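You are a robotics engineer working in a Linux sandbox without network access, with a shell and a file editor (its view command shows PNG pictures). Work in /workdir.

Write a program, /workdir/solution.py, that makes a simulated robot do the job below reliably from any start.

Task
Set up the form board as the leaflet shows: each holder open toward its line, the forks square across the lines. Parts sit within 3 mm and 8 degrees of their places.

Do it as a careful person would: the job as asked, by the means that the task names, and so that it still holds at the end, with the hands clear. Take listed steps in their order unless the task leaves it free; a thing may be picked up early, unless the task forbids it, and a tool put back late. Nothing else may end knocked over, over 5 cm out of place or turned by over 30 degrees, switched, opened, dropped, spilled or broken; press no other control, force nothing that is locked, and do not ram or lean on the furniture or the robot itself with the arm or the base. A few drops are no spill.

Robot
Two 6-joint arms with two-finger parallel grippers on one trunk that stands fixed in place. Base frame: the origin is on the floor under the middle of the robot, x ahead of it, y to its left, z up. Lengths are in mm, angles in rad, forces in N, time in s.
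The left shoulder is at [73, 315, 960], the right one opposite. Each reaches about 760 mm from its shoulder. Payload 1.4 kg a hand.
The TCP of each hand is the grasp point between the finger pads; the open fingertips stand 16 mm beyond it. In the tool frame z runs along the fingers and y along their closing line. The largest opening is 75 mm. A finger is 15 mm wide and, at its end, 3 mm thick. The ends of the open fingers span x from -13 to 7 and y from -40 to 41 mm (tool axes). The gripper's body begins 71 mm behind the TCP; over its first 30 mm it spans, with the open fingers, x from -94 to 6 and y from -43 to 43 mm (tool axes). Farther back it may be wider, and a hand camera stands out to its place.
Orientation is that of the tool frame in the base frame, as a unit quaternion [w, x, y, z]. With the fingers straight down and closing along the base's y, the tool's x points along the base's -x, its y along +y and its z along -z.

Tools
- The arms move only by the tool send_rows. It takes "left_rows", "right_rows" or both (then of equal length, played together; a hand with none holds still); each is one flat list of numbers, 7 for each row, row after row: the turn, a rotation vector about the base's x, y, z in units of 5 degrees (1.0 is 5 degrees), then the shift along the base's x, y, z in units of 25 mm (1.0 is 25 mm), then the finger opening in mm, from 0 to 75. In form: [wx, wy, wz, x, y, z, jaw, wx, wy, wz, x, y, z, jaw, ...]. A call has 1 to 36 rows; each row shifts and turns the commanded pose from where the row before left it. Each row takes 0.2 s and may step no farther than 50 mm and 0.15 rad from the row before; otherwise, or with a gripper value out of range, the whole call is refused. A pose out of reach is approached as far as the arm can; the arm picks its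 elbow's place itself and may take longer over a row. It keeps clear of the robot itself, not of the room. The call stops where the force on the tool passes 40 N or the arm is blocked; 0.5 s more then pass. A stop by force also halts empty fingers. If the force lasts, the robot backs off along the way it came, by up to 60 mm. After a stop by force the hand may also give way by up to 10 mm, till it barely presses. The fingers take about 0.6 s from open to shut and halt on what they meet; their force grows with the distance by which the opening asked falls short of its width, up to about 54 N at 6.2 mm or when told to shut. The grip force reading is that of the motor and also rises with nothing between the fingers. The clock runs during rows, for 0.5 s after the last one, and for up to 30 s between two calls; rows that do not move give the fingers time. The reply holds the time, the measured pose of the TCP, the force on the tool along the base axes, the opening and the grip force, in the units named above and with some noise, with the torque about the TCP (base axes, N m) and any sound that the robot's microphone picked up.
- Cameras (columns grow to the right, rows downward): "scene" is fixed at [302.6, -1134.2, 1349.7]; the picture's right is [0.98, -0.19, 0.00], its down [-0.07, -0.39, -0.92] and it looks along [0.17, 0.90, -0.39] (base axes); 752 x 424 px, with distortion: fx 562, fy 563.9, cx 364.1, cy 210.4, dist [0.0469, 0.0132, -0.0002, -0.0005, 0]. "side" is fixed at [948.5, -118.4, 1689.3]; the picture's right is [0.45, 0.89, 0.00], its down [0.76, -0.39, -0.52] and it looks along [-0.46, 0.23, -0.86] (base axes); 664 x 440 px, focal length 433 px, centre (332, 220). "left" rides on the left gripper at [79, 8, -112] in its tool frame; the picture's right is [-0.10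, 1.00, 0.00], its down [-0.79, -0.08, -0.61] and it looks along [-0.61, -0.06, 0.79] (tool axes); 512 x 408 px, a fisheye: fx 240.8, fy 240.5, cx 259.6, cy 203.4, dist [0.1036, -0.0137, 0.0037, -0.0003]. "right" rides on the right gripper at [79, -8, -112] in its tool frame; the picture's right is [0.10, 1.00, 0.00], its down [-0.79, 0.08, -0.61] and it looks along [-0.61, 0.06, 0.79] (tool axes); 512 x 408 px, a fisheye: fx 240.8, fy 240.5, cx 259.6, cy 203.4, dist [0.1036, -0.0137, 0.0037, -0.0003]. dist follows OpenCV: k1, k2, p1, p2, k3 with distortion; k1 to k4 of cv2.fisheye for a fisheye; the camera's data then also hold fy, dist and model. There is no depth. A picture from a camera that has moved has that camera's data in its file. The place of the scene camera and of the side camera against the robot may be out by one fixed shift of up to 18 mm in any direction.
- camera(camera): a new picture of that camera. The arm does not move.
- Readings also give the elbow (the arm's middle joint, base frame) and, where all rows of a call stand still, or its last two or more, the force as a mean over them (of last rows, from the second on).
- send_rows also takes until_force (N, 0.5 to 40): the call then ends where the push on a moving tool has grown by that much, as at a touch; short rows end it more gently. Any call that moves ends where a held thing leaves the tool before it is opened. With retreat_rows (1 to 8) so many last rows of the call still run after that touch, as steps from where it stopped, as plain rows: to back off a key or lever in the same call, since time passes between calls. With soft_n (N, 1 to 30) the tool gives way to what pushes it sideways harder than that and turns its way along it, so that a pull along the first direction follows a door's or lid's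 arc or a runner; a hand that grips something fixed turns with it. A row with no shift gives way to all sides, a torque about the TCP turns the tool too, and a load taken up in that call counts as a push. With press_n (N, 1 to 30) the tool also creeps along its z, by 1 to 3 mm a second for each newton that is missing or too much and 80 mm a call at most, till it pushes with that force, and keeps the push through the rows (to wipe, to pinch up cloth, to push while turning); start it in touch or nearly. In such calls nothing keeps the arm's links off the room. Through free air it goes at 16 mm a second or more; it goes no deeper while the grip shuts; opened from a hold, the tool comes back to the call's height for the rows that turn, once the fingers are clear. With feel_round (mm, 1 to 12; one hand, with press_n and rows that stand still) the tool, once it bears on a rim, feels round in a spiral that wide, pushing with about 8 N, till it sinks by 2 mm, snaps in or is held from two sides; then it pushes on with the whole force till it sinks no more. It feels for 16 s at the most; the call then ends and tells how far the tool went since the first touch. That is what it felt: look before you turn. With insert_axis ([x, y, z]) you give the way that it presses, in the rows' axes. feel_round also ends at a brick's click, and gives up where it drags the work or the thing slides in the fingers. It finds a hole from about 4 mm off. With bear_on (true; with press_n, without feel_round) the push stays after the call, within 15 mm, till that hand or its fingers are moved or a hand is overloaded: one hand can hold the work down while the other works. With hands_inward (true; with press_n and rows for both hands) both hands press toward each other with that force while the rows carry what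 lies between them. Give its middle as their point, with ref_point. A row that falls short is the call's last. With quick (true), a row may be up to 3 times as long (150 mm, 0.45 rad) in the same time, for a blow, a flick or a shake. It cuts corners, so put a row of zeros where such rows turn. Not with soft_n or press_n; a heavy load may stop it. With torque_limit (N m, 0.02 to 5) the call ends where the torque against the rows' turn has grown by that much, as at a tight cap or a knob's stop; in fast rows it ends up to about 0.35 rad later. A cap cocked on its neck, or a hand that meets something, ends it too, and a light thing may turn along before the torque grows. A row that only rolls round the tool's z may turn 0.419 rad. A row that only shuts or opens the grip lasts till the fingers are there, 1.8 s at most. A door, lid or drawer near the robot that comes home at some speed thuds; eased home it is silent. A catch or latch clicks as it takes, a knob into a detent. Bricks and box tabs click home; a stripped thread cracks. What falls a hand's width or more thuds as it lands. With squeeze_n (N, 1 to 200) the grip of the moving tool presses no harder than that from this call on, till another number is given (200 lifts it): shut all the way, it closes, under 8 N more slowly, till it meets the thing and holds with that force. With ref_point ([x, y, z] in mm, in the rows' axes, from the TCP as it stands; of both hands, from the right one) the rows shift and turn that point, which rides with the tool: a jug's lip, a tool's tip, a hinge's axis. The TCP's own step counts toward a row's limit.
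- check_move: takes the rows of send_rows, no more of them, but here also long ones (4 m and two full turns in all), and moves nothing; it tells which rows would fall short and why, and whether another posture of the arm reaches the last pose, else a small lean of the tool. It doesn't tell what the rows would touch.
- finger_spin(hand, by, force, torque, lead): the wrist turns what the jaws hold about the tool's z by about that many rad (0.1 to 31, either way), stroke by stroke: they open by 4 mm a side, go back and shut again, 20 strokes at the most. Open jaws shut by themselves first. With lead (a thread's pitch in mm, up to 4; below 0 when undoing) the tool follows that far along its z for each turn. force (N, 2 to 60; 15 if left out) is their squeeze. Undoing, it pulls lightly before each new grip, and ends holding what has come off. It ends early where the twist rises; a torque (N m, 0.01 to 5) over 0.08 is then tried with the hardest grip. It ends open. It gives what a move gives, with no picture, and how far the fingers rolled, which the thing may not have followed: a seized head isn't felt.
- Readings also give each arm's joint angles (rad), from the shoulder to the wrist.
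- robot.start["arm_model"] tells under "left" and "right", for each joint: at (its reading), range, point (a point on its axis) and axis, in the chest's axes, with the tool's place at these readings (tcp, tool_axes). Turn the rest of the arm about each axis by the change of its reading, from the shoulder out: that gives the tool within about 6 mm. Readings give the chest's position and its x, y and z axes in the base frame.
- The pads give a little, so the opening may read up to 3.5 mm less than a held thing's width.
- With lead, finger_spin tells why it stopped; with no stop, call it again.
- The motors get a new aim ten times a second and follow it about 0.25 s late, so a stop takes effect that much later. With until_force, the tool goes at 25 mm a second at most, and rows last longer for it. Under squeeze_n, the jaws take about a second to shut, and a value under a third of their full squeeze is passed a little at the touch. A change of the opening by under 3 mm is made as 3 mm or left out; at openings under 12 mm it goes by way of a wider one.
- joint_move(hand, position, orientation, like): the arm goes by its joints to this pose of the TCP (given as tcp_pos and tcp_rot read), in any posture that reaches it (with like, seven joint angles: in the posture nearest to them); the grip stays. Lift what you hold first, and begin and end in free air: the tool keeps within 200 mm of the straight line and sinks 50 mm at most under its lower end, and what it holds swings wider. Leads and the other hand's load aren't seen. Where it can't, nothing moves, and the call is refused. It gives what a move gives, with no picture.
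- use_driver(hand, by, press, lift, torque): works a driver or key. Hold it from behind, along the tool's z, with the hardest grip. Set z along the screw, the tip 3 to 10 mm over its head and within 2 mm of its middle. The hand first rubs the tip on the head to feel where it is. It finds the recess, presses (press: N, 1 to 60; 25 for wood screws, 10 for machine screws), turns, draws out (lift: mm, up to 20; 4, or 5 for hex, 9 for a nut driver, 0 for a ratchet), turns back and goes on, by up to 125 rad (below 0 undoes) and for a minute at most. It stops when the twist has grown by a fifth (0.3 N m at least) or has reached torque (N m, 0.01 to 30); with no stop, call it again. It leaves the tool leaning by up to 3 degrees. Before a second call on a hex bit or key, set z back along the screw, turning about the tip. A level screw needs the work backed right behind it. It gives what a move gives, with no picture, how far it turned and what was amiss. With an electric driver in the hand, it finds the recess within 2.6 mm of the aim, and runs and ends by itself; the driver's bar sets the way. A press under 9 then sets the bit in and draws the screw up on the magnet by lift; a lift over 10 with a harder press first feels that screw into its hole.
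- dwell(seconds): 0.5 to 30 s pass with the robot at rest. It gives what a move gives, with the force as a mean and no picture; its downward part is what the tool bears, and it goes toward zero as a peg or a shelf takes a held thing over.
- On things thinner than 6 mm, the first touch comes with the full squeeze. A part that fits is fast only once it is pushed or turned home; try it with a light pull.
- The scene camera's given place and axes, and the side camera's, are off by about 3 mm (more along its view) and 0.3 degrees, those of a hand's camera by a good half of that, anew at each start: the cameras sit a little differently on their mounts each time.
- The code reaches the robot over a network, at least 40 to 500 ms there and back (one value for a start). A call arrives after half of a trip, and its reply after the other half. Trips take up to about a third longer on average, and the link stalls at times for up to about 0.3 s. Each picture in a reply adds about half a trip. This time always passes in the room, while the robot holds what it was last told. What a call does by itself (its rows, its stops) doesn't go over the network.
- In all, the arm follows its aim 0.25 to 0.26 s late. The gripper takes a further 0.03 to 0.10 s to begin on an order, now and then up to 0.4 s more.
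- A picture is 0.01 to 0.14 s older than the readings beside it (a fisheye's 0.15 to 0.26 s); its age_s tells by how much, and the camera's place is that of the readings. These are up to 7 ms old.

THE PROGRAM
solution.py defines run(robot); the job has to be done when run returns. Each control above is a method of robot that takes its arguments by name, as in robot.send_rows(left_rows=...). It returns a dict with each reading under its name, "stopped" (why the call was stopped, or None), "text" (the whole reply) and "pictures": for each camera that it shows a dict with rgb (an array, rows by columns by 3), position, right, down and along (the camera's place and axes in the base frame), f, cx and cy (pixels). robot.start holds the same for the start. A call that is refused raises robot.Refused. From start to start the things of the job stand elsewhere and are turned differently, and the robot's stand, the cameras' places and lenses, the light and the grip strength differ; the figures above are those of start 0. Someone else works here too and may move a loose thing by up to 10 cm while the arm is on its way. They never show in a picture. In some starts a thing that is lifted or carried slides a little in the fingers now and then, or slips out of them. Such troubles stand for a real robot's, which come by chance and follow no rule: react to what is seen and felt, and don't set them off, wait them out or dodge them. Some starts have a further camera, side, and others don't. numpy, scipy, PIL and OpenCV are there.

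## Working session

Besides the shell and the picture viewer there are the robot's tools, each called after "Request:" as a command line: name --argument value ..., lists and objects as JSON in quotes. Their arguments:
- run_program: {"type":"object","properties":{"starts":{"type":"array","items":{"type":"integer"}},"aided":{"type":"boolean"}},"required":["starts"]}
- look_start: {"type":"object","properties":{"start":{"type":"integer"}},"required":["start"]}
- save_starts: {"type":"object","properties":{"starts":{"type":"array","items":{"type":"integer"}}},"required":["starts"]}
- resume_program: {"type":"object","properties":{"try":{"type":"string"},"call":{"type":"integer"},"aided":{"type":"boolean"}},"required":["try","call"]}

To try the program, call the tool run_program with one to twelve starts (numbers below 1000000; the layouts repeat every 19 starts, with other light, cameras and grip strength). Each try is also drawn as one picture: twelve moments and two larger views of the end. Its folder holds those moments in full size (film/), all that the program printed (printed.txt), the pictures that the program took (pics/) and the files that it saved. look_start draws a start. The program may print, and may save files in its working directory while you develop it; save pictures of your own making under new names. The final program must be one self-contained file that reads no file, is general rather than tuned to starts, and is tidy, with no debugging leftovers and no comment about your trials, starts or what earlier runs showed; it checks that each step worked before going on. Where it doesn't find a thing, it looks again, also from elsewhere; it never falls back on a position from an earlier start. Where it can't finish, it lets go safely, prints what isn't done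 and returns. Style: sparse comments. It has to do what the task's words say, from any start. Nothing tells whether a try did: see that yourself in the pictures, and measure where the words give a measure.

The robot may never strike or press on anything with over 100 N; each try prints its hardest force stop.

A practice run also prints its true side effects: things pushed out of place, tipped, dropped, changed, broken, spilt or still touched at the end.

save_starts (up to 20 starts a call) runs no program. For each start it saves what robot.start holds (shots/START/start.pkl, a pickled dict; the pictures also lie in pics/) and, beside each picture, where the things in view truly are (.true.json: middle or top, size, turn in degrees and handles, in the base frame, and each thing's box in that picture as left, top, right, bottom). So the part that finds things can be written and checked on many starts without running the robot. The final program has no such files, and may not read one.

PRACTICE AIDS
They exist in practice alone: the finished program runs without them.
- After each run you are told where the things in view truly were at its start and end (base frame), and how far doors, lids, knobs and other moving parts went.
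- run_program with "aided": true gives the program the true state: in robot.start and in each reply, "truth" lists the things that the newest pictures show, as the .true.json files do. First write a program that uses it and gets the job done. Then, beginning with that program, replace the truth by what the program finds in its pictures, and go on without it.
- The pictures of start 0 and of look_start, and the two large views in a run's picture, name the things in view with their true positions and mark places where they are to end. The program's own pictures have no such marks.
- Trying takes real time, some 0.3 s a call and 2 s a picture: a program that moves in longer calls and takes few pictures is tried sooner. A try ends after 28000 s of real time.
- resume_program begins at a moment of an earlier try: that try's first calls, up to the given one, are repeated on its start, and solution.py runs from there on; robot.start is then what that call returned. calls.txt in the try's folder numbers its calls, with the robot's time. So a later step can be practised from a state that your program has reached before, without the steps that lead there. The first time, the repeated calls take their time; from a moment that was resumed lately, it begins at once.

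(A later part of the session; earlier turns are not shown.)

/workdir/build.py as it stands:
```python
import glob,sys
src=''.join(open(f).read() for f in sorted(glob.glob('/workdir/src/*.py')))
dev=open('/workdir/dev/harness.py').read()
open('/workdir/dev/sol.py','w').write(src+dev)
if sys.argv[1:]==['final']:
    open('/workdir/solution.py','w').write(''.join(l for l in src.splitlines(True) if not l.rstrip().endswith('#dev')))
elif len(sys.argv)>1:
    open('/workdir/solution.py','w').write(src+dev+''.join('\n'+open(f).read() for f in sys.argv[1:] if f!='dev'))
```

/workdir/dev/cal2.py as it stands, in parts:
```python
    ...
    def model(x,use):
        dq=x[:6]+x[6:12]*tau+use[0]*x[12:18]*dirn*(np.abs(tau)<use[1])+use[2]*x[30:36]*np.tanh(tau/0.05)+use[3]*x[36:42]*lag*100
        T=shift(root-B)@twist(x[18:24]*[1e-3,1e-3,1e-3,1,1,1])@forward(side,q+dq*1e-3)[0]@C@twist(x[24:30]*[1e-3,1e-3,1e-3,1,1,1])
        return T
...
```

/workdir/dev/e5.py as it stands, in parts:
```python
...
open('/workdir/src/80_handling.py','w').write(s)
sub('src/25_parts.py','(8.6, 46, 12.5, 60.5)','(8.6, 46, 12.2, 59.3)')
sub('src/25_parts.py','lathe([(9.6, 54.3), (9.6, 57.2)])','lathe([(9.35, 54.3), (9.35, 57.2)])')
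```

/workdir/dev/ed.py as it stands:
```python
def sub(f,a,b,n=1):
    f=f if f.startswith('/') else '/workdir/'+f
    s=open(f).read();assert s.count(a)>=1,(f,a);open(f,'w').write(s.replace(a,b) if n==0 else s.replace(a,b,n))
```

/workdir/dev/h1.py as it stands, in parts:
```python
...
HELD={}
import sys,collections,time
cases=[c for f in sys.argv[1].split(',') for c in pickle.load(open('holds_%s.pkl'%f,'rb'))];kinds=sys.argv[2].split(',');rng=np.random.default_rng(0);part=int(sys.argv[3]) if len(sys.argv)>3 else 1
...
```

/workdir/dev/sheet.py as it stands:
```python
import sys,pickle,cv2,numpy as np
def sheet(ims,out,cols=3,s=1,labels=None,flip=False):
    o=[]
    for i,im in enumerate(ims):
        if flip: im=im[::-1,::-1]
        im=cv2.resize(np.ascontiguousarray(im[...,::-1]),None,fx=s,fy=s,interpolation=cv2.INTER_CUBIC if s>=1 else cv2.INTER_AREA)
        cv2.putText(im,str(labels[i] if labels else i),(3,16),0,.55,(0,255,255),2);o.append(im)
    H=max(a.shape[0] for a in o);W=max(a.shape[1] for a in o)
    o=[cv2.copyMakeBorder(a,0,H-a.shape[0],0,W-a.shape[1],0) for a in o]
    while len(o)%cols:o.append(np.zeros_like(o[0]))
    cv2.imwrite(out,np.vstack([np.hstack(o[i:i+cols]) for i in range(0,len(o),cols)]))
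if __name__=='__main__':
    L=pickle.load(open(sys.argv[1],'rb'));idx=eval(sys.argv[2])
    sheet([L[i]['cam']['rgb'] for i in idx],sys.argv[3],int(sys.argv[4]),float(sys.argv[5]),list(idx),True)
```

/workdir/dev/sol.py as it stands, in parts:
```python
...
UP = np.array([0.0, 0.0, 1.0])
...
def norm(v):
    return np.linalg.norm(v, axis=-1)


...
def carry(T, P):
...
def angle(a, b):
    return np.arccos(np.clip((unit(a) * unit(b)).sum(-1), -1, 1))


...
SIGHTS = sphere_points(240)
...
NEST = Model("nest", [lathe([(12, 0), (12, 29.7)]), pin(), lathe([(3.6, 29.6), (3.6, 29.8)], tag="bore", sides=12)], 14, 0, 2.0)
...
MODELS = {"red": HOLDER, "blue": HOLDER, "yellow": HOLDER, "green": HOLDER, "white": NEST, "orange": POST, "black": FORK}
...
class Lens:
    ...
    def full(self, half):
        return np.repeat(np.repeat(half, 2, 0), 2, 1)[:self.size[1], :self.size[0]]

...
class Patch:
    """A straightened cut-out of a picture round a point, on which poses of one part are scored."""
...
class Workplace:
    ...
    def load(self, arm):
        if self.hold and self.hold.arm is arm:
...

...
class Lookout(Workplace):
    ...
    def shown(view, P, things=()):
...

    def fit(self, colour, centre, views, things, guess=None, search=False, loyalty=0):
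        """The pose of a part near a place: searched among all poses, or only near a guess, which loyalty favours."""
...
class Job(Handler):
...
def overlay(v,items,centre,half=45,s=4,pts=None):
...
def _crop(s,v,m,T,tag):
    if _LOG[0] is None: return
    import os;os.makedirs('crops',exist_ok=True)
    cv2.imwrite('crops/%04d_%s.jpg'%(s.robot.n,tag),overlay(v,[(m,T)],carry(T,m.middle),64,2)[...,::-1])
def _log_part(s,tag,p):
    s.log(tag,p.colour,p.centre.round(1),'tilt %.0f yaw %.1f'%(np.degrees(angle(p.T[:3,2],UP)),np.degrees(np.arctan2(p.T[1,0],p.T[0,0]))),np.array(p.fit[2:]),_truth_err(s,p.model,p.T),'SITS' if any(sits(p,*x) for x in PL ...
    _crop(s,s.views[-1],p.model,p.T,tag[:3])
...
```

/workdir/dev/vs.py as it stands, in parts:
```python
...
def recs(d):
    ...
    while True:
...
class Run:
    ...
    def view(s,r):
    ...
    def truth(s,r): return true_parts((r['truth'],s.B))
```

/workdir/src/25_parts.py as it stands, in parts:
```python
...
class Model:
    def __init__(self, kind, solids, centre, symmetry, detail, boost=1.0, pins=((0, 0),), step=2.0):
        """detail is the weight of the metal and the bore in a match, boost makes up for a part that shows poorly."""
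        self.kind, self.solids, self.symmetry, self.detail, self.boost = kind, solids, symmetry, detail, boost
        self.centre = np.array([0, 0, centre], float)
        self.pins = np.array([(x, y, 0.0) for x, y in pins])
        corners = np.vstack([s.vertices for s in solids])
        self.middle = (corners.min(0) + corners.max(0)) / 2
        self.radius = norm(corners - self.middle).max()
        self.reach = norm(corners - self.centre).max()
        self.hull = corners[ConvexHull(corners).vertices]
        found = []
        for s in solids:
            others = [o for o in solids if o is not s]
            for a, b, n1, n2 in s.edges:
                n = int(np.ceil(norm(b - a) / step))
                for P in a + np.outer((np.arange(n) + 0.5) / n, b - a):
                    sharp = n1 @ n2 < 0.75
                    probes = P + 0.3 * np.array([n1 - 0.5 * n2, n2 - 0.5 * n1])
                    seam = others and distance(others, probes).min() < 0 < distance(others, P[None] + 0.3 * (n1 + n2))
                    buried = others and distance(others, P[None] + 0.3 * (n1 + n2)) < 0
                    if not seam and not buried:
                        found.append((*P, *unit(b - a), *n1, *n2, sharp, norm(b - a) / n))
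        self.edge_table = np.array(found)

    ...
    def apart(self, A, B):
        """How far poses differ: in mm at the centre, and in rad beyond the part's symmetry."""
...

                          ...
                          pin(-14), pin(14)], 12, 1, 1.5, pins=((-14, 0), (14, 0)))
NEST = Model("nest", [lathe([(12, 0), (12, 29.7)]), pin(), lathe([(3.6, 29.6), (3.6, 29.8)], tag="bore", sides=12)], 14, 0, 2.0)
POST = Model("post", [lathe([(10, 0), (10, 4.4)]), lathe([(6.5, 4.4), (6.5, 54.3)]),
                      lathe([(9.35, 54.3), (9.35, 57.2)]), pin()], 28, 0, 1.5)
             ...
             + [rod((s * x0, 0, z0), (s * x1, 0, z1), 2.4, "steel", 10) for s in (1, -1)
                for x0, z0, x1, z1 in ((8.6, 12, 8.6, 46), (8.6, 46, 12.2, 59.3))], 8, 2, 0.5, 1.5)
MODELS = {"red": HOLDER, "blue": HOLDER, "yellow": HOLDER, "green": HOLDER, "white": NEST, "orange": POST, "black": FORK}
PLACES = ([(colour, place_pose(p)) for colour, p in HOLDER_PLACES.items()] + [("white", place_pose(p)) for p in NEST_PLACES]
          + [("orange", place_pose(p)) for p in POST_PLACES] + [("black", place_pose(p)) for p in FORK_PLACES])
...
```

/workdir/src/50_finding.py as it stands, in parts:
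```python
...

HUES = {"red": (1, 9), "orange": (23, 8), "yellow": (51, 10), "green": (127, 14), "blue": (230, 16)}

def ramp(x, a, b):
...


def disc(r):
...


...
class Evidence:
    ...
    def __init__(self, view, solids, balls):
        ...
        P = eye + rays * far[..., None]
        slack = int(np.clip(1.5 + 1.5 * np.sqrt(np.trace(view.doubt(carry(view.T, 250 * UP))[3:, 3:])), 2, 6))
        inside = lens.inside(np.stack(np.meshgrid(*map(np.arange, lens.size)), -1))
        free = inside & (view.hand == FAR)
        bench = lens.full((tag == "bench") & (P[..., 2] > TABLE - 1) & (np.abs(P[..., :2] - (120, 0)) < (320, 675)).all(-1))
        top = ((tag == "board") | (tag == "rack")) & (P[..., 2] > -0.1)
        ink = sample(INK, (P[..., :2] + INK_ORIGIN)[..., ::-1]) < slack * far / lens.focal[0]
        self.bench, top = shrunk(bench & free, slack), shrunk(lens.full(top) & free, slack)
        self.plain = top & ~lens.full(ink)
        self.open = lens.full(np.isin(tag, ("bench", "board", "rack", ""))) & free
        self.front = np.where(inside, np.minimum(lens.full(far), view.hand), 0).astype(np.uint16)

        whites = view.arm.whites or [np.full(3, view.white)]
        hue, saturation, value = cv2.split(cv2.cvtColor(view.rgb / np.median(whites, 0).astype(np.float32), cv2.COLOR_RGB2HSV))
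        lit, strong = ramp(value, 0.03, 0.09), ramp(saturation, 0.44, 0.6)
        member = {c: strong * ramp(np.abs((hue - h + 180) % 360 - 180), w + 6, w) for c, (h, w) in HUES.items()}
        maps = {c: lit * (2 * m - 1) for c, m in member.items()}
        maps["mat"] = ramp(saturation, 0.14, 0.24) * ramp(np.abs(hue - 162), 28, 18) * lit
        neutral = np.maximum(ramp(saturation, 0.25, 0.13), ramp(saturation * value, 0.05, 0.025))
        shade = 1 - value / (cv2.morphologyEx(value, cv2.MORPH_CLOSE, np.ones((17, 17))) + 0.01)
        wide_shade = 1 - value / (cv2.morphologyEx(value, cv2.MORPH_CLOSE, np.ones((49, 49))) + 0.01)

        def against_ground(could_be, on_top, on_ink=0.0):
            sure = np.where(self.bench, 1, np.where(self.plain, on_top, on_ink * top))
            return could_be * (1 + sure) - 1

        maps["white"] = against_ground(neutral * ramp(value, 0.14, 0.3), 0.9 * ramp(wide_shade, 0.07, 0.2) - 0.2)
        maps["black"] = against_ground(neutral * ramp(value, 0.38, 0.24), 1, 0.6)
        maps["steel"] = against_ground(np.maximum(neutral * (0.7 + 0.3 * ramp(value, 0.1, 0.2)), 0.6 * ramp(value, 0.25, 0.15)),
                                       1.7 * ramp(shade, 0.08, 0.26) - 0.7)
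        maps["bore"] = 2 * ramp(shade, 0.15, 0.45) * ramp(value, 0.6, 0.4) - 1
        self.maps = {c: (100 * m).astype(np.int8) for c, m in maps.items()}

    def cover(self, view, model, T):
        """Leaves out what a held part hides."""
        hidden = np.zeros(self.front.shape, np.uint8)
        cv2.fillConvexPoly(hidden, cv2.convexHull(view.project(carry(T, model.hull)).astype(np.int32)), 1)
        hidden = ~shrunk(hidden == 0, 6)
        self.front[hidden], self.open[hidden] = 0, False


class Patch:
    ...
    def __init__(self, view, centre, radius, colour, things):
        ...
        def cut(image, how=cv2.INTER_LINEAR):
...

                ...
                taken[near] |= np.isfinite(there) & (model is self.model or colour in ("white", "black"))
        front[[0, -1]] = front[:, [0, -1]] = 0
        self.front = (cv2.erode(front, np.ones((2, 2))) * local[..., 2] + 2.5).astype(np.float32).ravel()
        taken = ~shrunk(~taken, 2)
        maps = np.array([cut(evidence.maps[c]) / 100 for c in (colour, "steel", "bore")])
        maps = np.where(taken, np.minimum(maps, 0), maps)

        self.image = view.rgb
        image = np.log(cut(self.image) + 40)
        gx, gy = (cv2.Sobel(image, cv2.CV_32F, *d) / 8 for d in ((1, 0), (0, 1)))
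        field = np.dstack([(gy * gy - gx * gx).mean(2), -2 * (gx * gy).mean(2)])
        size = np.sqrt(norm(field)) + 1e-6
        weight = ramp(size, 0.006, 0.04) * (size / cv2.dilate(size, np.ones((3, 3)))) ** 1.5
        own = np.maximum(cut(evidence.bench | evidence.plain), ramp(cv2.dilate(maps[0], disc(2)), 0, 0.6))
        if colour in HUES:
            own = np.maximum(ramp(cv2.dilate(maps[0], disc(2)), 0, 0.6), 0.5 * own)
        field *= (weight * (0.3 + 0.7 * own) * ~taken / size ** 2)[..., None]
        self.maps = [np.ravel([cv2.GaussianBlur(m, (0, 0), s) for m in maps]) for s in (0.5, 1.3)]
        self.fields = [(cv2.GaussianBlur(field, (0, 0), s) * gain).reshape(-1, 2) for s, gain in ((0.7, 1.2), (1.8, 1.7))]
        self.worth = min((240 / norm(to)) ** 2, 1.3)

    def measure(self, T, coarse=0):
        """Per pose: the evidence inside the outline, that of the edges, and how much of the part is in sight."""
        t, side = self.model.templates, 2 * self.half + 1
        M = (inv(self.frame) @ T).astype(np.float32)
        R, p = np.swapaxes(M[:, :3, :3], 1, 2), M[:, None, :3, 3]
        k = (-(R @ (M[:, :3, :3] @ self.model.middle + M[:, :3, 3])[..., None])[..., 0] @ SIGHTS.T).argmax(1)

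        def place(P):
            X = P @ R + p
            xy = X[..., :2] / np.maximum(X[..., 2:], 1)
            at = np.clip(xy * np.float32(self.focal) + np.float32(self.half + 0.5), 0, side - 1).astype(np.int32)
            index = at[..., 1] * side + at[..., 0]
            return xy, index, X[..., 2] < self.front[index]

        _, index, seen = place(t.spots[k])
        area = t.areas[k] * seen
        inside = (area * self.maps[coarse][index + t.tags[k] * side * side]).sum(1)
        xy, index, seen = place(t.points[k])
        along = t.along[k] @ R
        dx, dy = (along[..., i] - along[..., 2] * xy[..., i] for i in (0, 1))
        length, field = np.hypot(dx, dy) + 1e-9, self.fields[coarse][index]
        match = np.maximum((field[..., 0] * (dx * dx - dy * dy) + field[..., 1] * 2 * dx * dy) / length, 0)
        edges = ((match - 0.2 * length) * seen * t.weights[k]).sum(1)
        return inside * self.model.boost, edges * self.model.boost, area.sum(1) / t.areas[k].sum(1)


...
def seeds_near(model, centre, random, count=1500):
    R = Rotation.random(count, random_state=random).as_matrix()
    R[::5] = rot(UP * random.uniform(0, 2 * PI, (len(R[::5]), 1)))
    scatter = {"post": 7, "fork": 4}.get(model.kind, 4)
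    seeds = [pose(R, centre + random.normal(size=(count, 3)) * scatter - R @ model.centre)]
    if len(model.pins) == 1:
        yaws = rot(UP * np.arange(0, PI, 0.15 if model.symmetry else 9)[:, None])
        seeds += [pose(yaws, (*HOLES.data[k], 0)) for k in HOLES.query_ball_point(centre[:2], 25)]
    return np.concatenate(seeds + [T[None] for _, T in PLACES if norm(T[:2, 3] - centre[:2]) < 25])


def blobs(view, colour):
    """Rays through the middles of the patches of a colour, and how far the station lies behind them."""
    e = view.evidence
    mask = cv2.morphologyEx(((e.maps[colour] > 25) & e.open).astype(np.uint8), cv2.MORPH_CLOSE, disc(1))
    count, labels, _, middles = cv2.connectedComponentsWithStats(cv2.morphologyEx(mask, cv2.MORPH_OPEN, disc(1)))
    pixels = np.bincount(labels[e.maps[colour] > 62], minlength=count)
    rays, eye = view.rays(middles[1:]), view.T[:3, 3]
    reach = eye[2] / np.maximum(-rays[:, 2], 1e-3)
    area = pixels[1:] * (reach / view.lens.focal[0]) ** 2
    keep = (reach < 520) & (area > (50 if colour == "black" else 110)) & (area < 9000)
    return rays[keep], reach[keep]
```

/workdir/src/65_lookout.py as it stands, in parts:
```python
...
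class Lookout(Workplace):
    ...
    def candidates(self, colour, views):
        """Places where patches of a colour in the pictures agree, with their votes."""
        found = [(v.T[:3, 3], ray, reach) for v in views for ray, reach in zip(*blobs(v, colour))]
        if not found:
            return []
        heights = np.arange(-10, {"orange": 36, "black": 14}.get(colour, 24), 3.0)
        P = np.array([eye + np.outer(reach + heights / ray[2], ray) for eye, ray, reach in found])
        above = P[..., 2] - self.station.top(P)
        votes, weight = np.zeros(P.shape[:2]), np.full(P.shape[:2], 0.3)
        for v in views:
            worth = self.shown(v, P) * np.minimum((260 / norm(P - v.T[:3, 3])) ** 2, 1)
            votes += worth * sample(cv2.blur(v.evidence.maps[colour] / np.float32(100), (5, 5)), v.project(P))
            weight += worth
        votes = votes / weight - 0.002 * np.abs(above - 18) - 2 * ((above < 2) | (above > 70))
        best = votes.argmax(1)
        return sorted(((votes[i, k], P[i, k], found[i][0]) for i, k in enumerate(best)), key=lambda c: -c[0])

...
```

View /workdir/v/s.png

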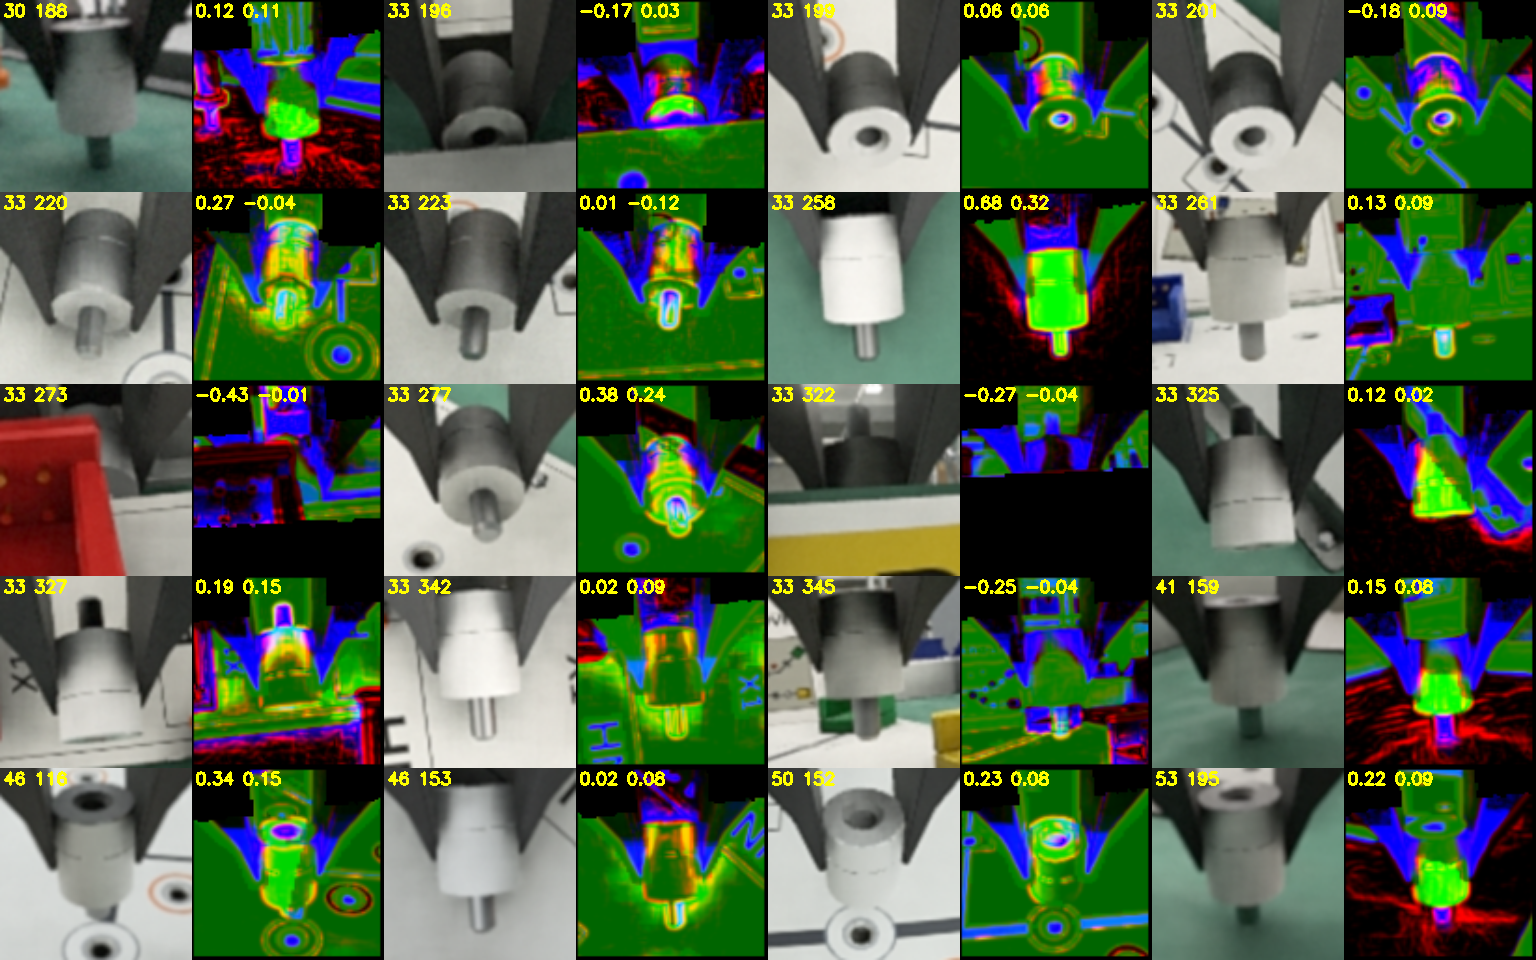

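```bash
cd /workdir/dev && cat > h3.py <<'E'
# nests on white ground: single-view search against the truth
from vs import *
import sys
w=Job.__new__(Job);w.random=np.random.default_rng(0);res=[];rng=np.random.default_rng(1)
for d in sys.argv[1:]:
    R=Run(d);k=0
    for r in R.recs:
        if r['hold'] or not r['truth'] or not r['placed']: continue
        for m,ct,t in R.truth(r):
            if m is not NEST or norm(ct-r['T'][:3,3])>260: continue
            kind='lying on white' if t['tilt']>60 and ct[2]>8 else 'seated' if ct[2]>6 else 'wedged' if 60<t['tilt']<85 else 'mat'
            k+=1
            if kind in('seated','mat') and k%4: continue
            v=R.view(r);w.solids=v.solids
            things=[(MODELS[c],T) for c,T,_ in r['parts'] if not(c=='white' and norm(carry(T,NEST.middle)-ct)<40)]
            if w.shown(v,ct+12*SIGHTS[::10]+(0,0,5),things).mean()<.8: continue
            f=w.fit('white',ct+rng.normal(size=3)*3,[v],things);e=norm(carry(f.T,m.middle)-ct);dt=abs(np.degrees(angle(f.T[:3,2],UP))-t['tilt'])
            res.append((kind,e<3.5 and dt<9,f.value,f.inside+.6*f.edges,f.lead))
            if '-v' in os.environ.get('V','') and not res[-1][1]: print(d,r['n'],kind,'%.1f %.0f'%(e,dt),np.array(f[2:]))
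for kind in sorted({r[0] for r in res}):
    o=np.array([r[1:] for r in res if r[0]==kind],float);print(kind,len(o),'right',o[:,0].mean().round(2),'values right',np.percentile(o[o[:,0]>0,1],[5,25,50]) if o[:,0].any() else '','wrong',np.sort(o[o[:,0]==0,1])[::-1][:8])
E
sed -i 's/^import sys$/import sys,os/' h3.py
export OMP_NUM_THREADS=1 OPENBLAS_NUM_THREADS=1; time (python3 h3.py 013_start33 > a.txt & python3 h3.py 013_start46 013_start41 013_start53 > b.txt; wait; cat a.txt b.txt)
```

```text
lying on white 12 right 0.42 values right [0.31 0.36 0.39] wrong [0.71 0.6  0.55 0.49 0.49 0.39 0.2 ]
mat 1 right 1.0 values right [1.21 1.21 1.21] wrong []
seated 5 right 0.4 values right [0.21 0.22 0.25] wrong [0.39 0.29 0.2 ]
wedged 4 right 0.5 values right [0.17 0.29 0.44] wrong [0.66 0.11]
lying on white 5 right 0.0 values right  wrong [0.56 0.44 0.43 0.42 0.41]
mat 1 right 0.0 values right  wrong [0.47]
seated 24 right 0.46 values right [0.18 0.21 0.24] wrong [0.44 0.42 0.35 0.29 0.28 0.27 0.24 0.24]
real	0m21.762s
user	0m32.333s
sys	0m0.959s
```

```bash
cd /workdir/dev && cat > h4.py <<'E'
# caches nest cases, then tries variants of the white evidence
from vs import *
import sys,os
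def collect():
    out=[]
    for d in ['013_start33','013_start46','013_start41','013_start53','013_start50','013_start30']:
        R=Run(d);k=0
        for r in R.recs:
            if r['hold'] or not r['truth'] or not r['placed']: continue
            for m,ct,t in R.truth(r):
                if m is not NEST or norm(ct-r['T'][:3,3])>260: continue
                kind='lying on white' if t['tilt']>60 and ct[2]>8 else 'seated' if ct[2]>6 else 'wedged' if 60<t['tilt']<85 else 'mat'
                k+=kind=='seated'
                if kind=='seated' and k%4: continue
                v=R.view(r)
                things=[(c,T) for c,T,_ in r['parts'] if not(c=='white' and norm(carry(T,NEST.middle)-ct)<40)]
                if Lookout.shown(v,ct+12*SIGHTS[::10]+(0,0,5),[(MODELS[c],T) for c,T in things]).mean()<.8: continue
                out.append((d,r,kind,ct,t,things))
    pickle.dump(out,open('nests.pkl','wb'))
if not os.path.exists('nests.pkl'): collect()
from sheet import sheet
w=Job.__new__(Job);w.random=np.random.default_rng(0);res=[];rng=np.random.default_rng(1);R=None;ims=[];lab=[]
for d,r,kind,ct,t,things in pickle.load(open('nests.pkl','rb')):
    if R is None or R.d!=d: R=Run(d)
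    v=R.view(r);w.solids=v.solids;things=[(MODELS[c],T) for c,T in things]
    f=w.fit('white',ct+rng.normal(size=3)*3,[v],things);e=norm(carry(f.T,NEST.middle)-ct);dt=abs(np.degrees(angle(f.T[:3,2],UP))-t['tilt'])
    res.append((kind,e<4 and dt<10,f.value))
    if not res[-1][1] and len(sys.argv)>1:
        p=Patch(v,ct,NEST.reach+10,'white',things);s=2*p.half+1;a=overlay(v,[(NEST,f.T)],ct,36,4)[::2,::2];a=overlay(v,[(NEST,f.T)],ct,32,3);mp=p.maps[0].reshape(3,s,s)
        ims+=[a,cv2.resize(np.dstack([np.clip(norm(p.fields[0]).reshape(s,s)*255,0,255),(mp[0]+1)*127,(mp[1]+1)*127]).astype(np.uint8),a.shape[:2])[::-1,::-1]];lab+=[d[-2:]+' %d'%r['n'],'%.0f %.0f %.2f'%(e,dt,f.value)]
for kind in sorted({r[0] for r in res}):
    o=np.array([r[1:] for r in res if r[0]==kind],float);print(' ',kind,len(o),'right',o[:,0].mean().round(2),'values',np.percentile(o[o[:,0]>0,1],[5,25,50]) if o[:,0].any() else '','wrong',np.sort(o[o[:,0]==0,1])[::-1][:5])
if ims: sheet(ims[:40],'/workdir/v/s.png',8,1,lab[:40])
E
export OMP_NUM_THREADS=1 OPENBLAS_NUM_THREADS=1; time python3 h4.py v
```

```text
  lying on white 17 right 0.29 values [0.31 0.37 0.39] wrong [0.66 0.6  0.56 0.55 0.49]
  mat 9 right 0.56 values [0.85 0.91 0.94] wrong [1.03 0.91 0.83 0.43]
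  seated 37 right 0.62 values [0.16 0.2  0.22] wrong [0.44 0.34 0.3  0.27 0.26]
  wedged 4 right 0.5 values [0.17 0.29 0.44] wrong [0.66 0.11]
real	1m24.148s
user	1m22.734s
sys	0m0.969s
```

View /workdir/v/s.png

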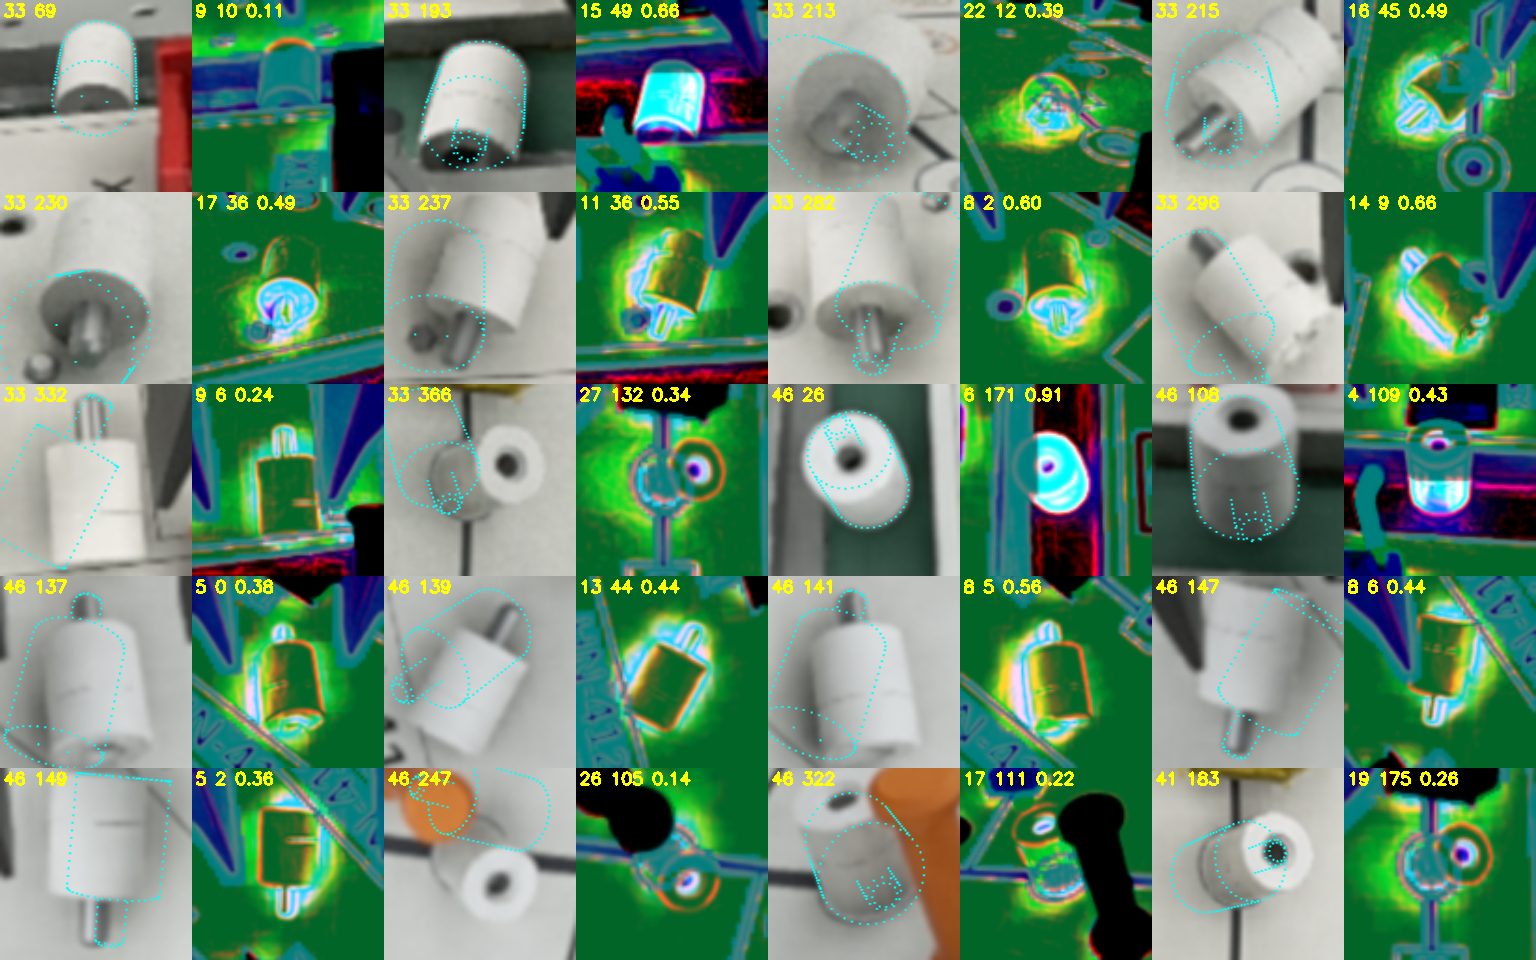

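```bash
cd /workdir/dev && cat > e6.py <<'E'
from ed import sub
F='src/50_finding.py'
sub(F,'''        maps["white"] = against_ground(neutral * ramp(value, 0.14, 0.3), 0.9 * ramp(wide_shade, 0.07, 0.2) - 0.2)
''','''        maps["white or shadow"] = against_ground(neutral * ramp(value, 0.14, 0.3), 0.9 * ramp(wide_shade, 0.07, 0.2) - 0.2)
        maps["white"] = against_ground(neutral * np.maximum(ramp(value, 0.14, 0.3), PAR[0] * ~self.bench), 0) - PAR[1] * ramp(narrow_shade, 0.15, 0.4) * (top & ~self.plain)
''')
sub(F,'''        shade = 1 - value / (cv2.morphologyEx(value, cv2.MORPH_CLOSE, np.ones((17, 17))) + 0.01)
        wide_shade = 1 - value / (cv2.morphologyEx(value, cv2.MORPH_CLOSE, np.ones((49, 49))) + 0.01)
''','''        narrow_shade, shade, wide_shade = (1 - value / (cv2.morphologyEx(value, cv2.MORPH_CLOSE, np.ones((n, n))) + 0.01) for n in (9, 17, 49))
''')
sub(F,'''{c: (100 * m).astype(np.int8) for''','''{c: (100 * np.maximum(m, -1)).astype(np.int8) for''')
sub(F,'''        image = np.log(cut(self.image) + 40)
''','''        image = np.log(cut(self.image) + 40)
        if colour == "white":
            image = PAR[2] * (image - PAR[3] * cv2.GaussianBlur(image, (0, 0), 2.5))
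''')
sub(F,'''        field *= (weight''','''        if colour == "white":
            own = np.maximum(own, PAR[4] * (1 - cut(evidence.printed)))
        field *= (weight''')
sub(F,'''        self.plain = top & ~lens.full(ink)
''','''        self.plain, self.printed = top & ~lens.full(ink), top & lens.full(ink)
''')
sub(F,'''        return inside * self.model.boost, edges * self.model.boost,''','''        return inside * self.model.boost, edges * self.model.boost * (PAR[5] if self.colour == "white" else 1),''')
sub(F,'HUES = {','import os\nPAR = [float(x) for x in os.environ.get("PAR", "1 0 1 0 0 1 2").split()]\nNEST.detail = PAR[6]\nHUES = {')
# cache pictures of the cases
sub('dev/h4.py',"    if R is None or R.d!=d: R=Run(d)\n","    R=RUNS[d]\n")
sub('dev/h4.py',"from sheet import sheet\n","""if not os.path.exists('nestruns.pkl'):
    C=pickle.load(open('nests.pkl','rb'));RUNS={}
    for d in {c[0] for c in C}:
        R=RUNS[d]=Run(d);R.recs=None;R.start=None;R.pics={c[1]['n']:R.pics[c[1]['n']] for c in C if c[0]==d}
    pickle.dump(RUNS,open('nestruns.pkl','wb'))
RUNS=pickle.load(open('nestruns.pkl','rb'))
from sheet import sheet
""")
sub('dev/h4.py',"in pickle.load(open('nests.pkl','rb')):\n    R=RUNS[d]\n","in pickle.load(open('nests.pkl','rb')):\n    R=RUNS[d];kk=globals().get('kk',0)+(kind=='seated')\n    if kind=='seated' and kk%2: continue\n")
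E
cp -r ../src ../v/src_bak; python3 e6.py; cd ..; python3 build.py; cd dev; export OMP_NUM_THREADS=1 OPENBLAS_NUM_THREADS=1
t(){ echo "PAR $1"; PAR="$1" python3 h4.py $2; }
t "1 0 1 0 0 1 2"; (t "1 0 1.5 0.8 1 2 2" > a.txt & t "1 0.5 1.5 0.8 1 2 4" > b.txt; wait; cat a.txt b.txt)
```

```text
PAR 1 0 1 0 0 1 2
  lying on white 17 right 0.76 values [0.18 0.26 0.31] wrong [0.32 0.26 0.18 0.15]
  mat 9 right 0.67 values [0.85 0.88 0.92] wrong [1.01 0.88 0.46]
  seated 18 right 0.67 values [0.06 0.09 0.13] wrong [0.16 0.14 0.12 0.11 0.11]
  wedged 4 right 0.25 values [0.73 0.73 0.73] wrong [0.75 0.15 0.11]
PAR 1 0 1.5 0.8 1 2 2
  lying on white 17 right 1.0 values [0.24 0.31 0.44] wrong []
  mat 9 right 0.78 values [0.73 1.03 1.13] wrong [1.13 1.12]
  seated 18 right 0.94 values [0.09 0.12 0.2 ] wrong [0.1]
  wedged 4 right 0.75 values [0.4  0.65 0.96] wrong [0.32]
PAR 1 0.5 1.5 0.8 1 2 4
  lying on white 17 right 0.94 values [0.3  0.4  0.55] wrong [0.26]
  mat 9 right 0.56 values [1.01 1.02 1.07] wrong [1.16 1.13 1.11 0.68]
  seated 18 right 0.83 values [0.12 0.14 0.23] wrong [0.2  0.17 0.17]
  wedged 4 right 0.5 values [0.9  0.9  0.91] wrong [0.34 0.34]
```

```bash
cd /workdir/dev; export OMP_NUM_THREADS=1 OPENBLAS_NUM_THREADS=1
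t(){ echo "PAR $1"; PAR="$1" python3 h4.py $2; }
(t "1 0 2.5 0.8 1 2 2" > a.txt & t "1 0 1.5 0.8 1 3.5 2" > b.txt; wait; cat a.txt b.txt);(t "1 0 2.5 1 1 3 2" > a.txt & t "1 0 2 0.8 1 3 1.3" v > b.txt; wait; cat a.txt b.txt)
```

```text
PAR 1 0 2.5 0.8 1 2 2
  lying on white 17 right 1.0 values [0.26 0.34 0.46] wrong []
  mat 9 right 0.67 values [0.69 0.96 1.08] wrong [1.2  1.15 1.12]
  seated 18 right 0.94 values [0.13 0.17 0.2 ] wrong [0.17]
  wedged 4 right 0.5 values [0.36 0.49 0.65] wrong [0.98 0.29]
PAR 1 0 1.5 0.8 1 3.5 2
  lying on white 17 right 0.88 values [0.44 0.59 0.71] wrong [0.29 0.21]
  mat 9 right 0.89 values [0.97 1.25 1.41] wrong [1.32]
  seated 18 right 0.94 values [0.17 0.2  0.31] wrong [0.16]
  wedged 4 right 0.5 values [0.54 0.69 0.87] wrong [1.22 0.57]
PAR 1 0 2.5 1 1 3 2
  lying on white 17 right 0.94 values [0.35 0.47 0.6 ] wrong [0.37]
  mat 9 right 0.78 values [0.83 1.16 1.27] wrong [1.31 1.27]
  seated 18 right 0.83 values [0.17 0.21 0.26] wrong [0.41 0.28 0.27]
  wedged 4 right 0.75 values [0.49 0.78 1.13] wrong [0.47]
PAR 1 0 2 0.8 1 3 1.3
  lying on white 17 right 1.0 values [0.34 0.42 0.59] wrong []
  mat 9 right 0.78 values [0.9  1.26 1.31] wrong [1.3  0.95]
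  seated 18 right 0.94 values [0.17 0.23 0.27] wrong [0.24]
  wedged 4 right 0.75 values [0.45 0.47 0.5 ] wrong [1.2]
```

View /workdir/v/s.png

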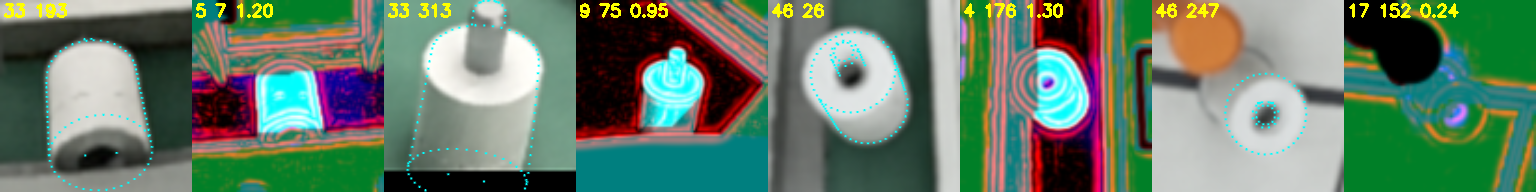

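```bash
cd /workdir/dev && cat > e7.py <<'E'
from ed import sub
import shutil
shutil.copy('/workdir/v/src_bak/50_finding.py','/workdir/src/50_finding.py')
F='src/50_finding.py'
sub(F,'''        maps["white"] = against_ground(neutral * ramp(value, 0.14, 0.3), 0.9 * ramp(wide_shade, 0.07, 0.2) - 0.2)
''','''        maps["white"] = against_ground(neutral * np.maximum(ramp(value, 0.14, 0.3), ~self.bench), 0)
        maps["white or shadow"] = against_ground(neutral * ramp(value, 0.14, 0.3), 0.9 * ramp(wide_shade, 0.07, 0.2) - 0.2)
''')
sub(F,'''        shade = 1 - value / (cv2.morphologyEx(value, cv2.MORPH_CLOSE, np.ones((17, 17))) + 0.01)
        wide_shade = 1 - value / (cv2.morphologyEx(value, cv2.MORPH_CLOSE, np.ones((49, 49))) + 0.01)
''','''        shade, wide_shade = (1 - value / (cv2.morphologyEx(value, cv2.MORPH_CLOSE, np.ones((n, n))) + 0.01) for n in (17, 49))
''')
sub(F,'''        image = np.log(cut(self.image) + 40)
''','''        image = np.log(cut(self.image) + 40)
        near_colour = ramp(cv2.dilate(maps[0], disc(2)), 0, 0.6)
        if colour == "white":
            image, own = 1.6 * image - 1.3 * cv2.GaussianBlur(image, (0, 0), 2.5), 1 - cut(evidence.printed)
        else:
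            own = np.maximum(near_colour, cut(evidence.bench | evidence.plain) * (0.5 if colour in HUES else 1))
''')
sub(F,'''        own = np.maximum(cut(evidence.bench | evidence.plain), ramp(cv2.dilate(maps[0], disc(2)), 0, 0.6))
        if colour in HUES:
            own = np.maximum(ramp(cv2.dilate(maps[0], disc(2)), 0, 0.6), 0.5 * own)
''','')
sub(F,'''        near_colour = ramp(cv2.dilate(maps[0], disc(2)), 0, 0.6)
''','')
sub(F,'np.maximum(near_colour, cut(evidence.bench | evidence.plain) * (0.5 if colour in HUES else 1))\n','cut(evidence.bench | evidence.plain) * (0.5 if colour in HUES else 1)\n            own = np.maximum(own, ramp(cv2.dilate(maps[0], disc(2)), 0, 0.6))\n')
sub(F,'''        self.plain = top & ~lens.full(ink)
''','''        self.plain, self.printed = top & ~lens.full(ink), top & lens.full(ink)
''')
sub(F,"return inside * self.model.boost, edges * self.model.boost,","return inside * self.model.boost[0], edges * self.model.boost[1],")
sub(F,'''    e = view.evidence
    mask = cv2.morphologyEx(((e.maps[colour] > 25) & e.open).astype(np.uint8), cv2.MORPH_CLOSE, disc(1))''','''    hints = view.evidence.hints(colour)
    mask = cv2.morphologyEx(((hints > 25) & view.evidence.open).astype(np.uint8), cv2.MORPH_CLOSE, disc(1))''')
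sub(F,"labels[e.maps[colour] > 62]","labels[hints > 62]")
sub(F,'''    def cover(self''','''    def hints(self, colour):
        return self.maps["white or shadow" if colour == "white" else colour]

    def cover(self''')
sub(F,'''{"post": 7, "fork": 4}.get(model.kind, 4)''','''7 if model in (POST, NEST) else 4''')
sub('src/65_lookout.py',"v.evidence.maps[colour] / np.float32(100), (5, 5)","v.evidence.hints(colour) / np.float32(100), (5, 5)")
P='src/25_parts.py'
sub(P,"detail, boost=1.0, pins","detail, boost=(1, 1), pins")
sub(P,"boost makes up for a part that shows poorly","boost that of the colour and of the edges")
sub(P,"], 14, 0, 2.0)","],\n             14, 0, 2.0, (1, 2.5))")
sub(P,"8, 2, 0.5, 1.5)","8, 2, 0.5, (1.5, 1.5))")
E
python3 e7.py; cd ..; python3 build.py; cd dev
cat > h5.py <<'E'
# value of a local fit at the places, with the part there and without
from vs import *
import sys,collections
w=Job.__new__(Job);w.random=np.random.default_rng(0);res=collections.defaultdict(list);cnt=collections.Counter()
for d in sys.argv[1:]:
    R=Run(d)
    for r in R.recs[::3]:
        if r['hold'] or not r['truth'] or not r['placed']: continue
        v=None
        for c,T in PLACES:
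            m=MODELS[c];ct=carry(T,m.middle)
            if norm(ct-r['T'][:3,3])>270: continue
            near=[(norm(x[1]-ct),x) for x in R.truth(r) if norm(x[1]-ct)<40];there=bool(near) and near[0][0]<2.5 and near[0][1][0] is m
            if near and not there: continue
            cnt[m.kind,there]+=1
            if m is not NEST and cnt[m.kind,there]%5: continue
            v=v or R.view(r);w.solids=v.solids
            things=[(MODELS[k],A) for k,A,_ in r['parts'] if norm(A[:3,3]-T[:3,3])>5]
            if w.shown(v,carry(T,m.hull)+(0,0,1),things)[m.hull[:,2]>-1].mean()<.8: continue
            f=w.fit(c,carry(T,m.centre),[v],things,T);res[m.kind,there].append((f.value,f.inside+.6*f.edges,*m.apart(f.T,T)))
for k in sorted(res):
    o=np.array(res[k]);print(k,len(o),'value',np.percentile(o[:,0],[0,5,25,50,75,95,100]),'norm',np.percentile(o[:,1],[0,5,50,95,100]),'off p50,95',np.percentile(o[:,2],[50,95]))
E
export OMP_NUM_THREADS=1 OPENBLAS_NUM_THREADS=1; time (python3 h5.py 013_start33 013_start46 013_start30 > a.txt & (python3 h4.py; python3 h1.py 013 nest) > b.txt; wait; cat a.txt b.txt)
```

```text
('fork', False) 11 value [-1.17 -1.13 -0.94 -0.77 -0.7  -0.55 -0.45] norm [-1.41 -1.37 -0.94 -0.76 -0.76] off p50,95 [4.47 9.63]
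('fork', True) 2 value [0.75 0.76 0.82 0.89 0.95 1.01 1.02] norm [0.68 0.7  0.82 0.95 0.97] off p50,95 [1.14 1.43]
('holder', False) 3 value [-1.06 -1.05 -1.01 -0.95 -0.88 -0.83 -0.82] norm [-1.03 -1.02 -1.01 -0.99 -0.98] off p50,95 [3.91 8.88]
('holder', True) 3 value [0.17 0.23 0.46 0.76 1.02 1.23 1.29] norm [0.08 0.15 0.85 1.2  1.24] off p50,95 [0.46 0.88]
('nest', False) 9 value [-0.3  -0.28 -0.17 -0.12 -0.08 -0.08 -0.08] norm [-0.3  -0.29 -0.18 -0.11 -0.09] off p50,95 [0.86 7.45]
('nest', True) 19 value [-0.07  0.03  0.14  0.17  0.22  0.26  0.35] norm [-0.09  0.04  0.17  0.28  0.38] off p50,95 [0.39 0.81]
('post', False) 5 value [-0.95 -0.94 -0.9  -0.8  -0.72 -0.59 -0.55] norm [-1.11 -1.1  -0.97 -0.63 -0.56] off p50,95 [1.28 8.43]
('post', True) 5 value [0.67 0.67 0.68 0.87 0.88 0.97 0.99] norm [0.5  0.5  0.86 0.97 1.  ] off p50,95 [0.39 0.64]
  lying on white 17 right 0.94 values [0.33 0.44 0.53] wrong [0.13]
  mat 9 right 0.89 values [0.81 1.15 1.18] wrong [1.17]
  seated 18 right 0.83 values [0.12 0.17 0.23] wrong [0.34 0.19 0.15]
  wedged 4 right 0.75 values [0.46 0.72 1.04] wrong [0.41]
off 013_start33 196 white a -0.49 gain 0.18 [ 8.11 12.39]
off 013_start33 199 white a -0.59 gain 0.32 [14.05  2.6 ]
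off 013_start33 220 white a 0.21 gain 0.17 [ 9.   12.24]
FALSE 013_start33 220 white gain 0.16 [ 8.5 11. ]
off 013_start33 223 white a 0.20 gain 0.18 [12.41  8.46]
FALSE 013_start33 223 white gain 0.15 [9.98 3.92]
nest 36 err H [1.18 0.66] stay [1.01 0.62] p95 [2.08 1.48] false gains [0.16 0.15 0.02]
   slid: found right 0.67 gain of those p10,30,50 [0.11 0.22 0.25] gain of wrong [0.32 0.18 0.18 0.17 0.09 0.08 0.06 0.06]
25 s
real	1m4.107s
user	1m12.544s
sys	0m1.583s
```

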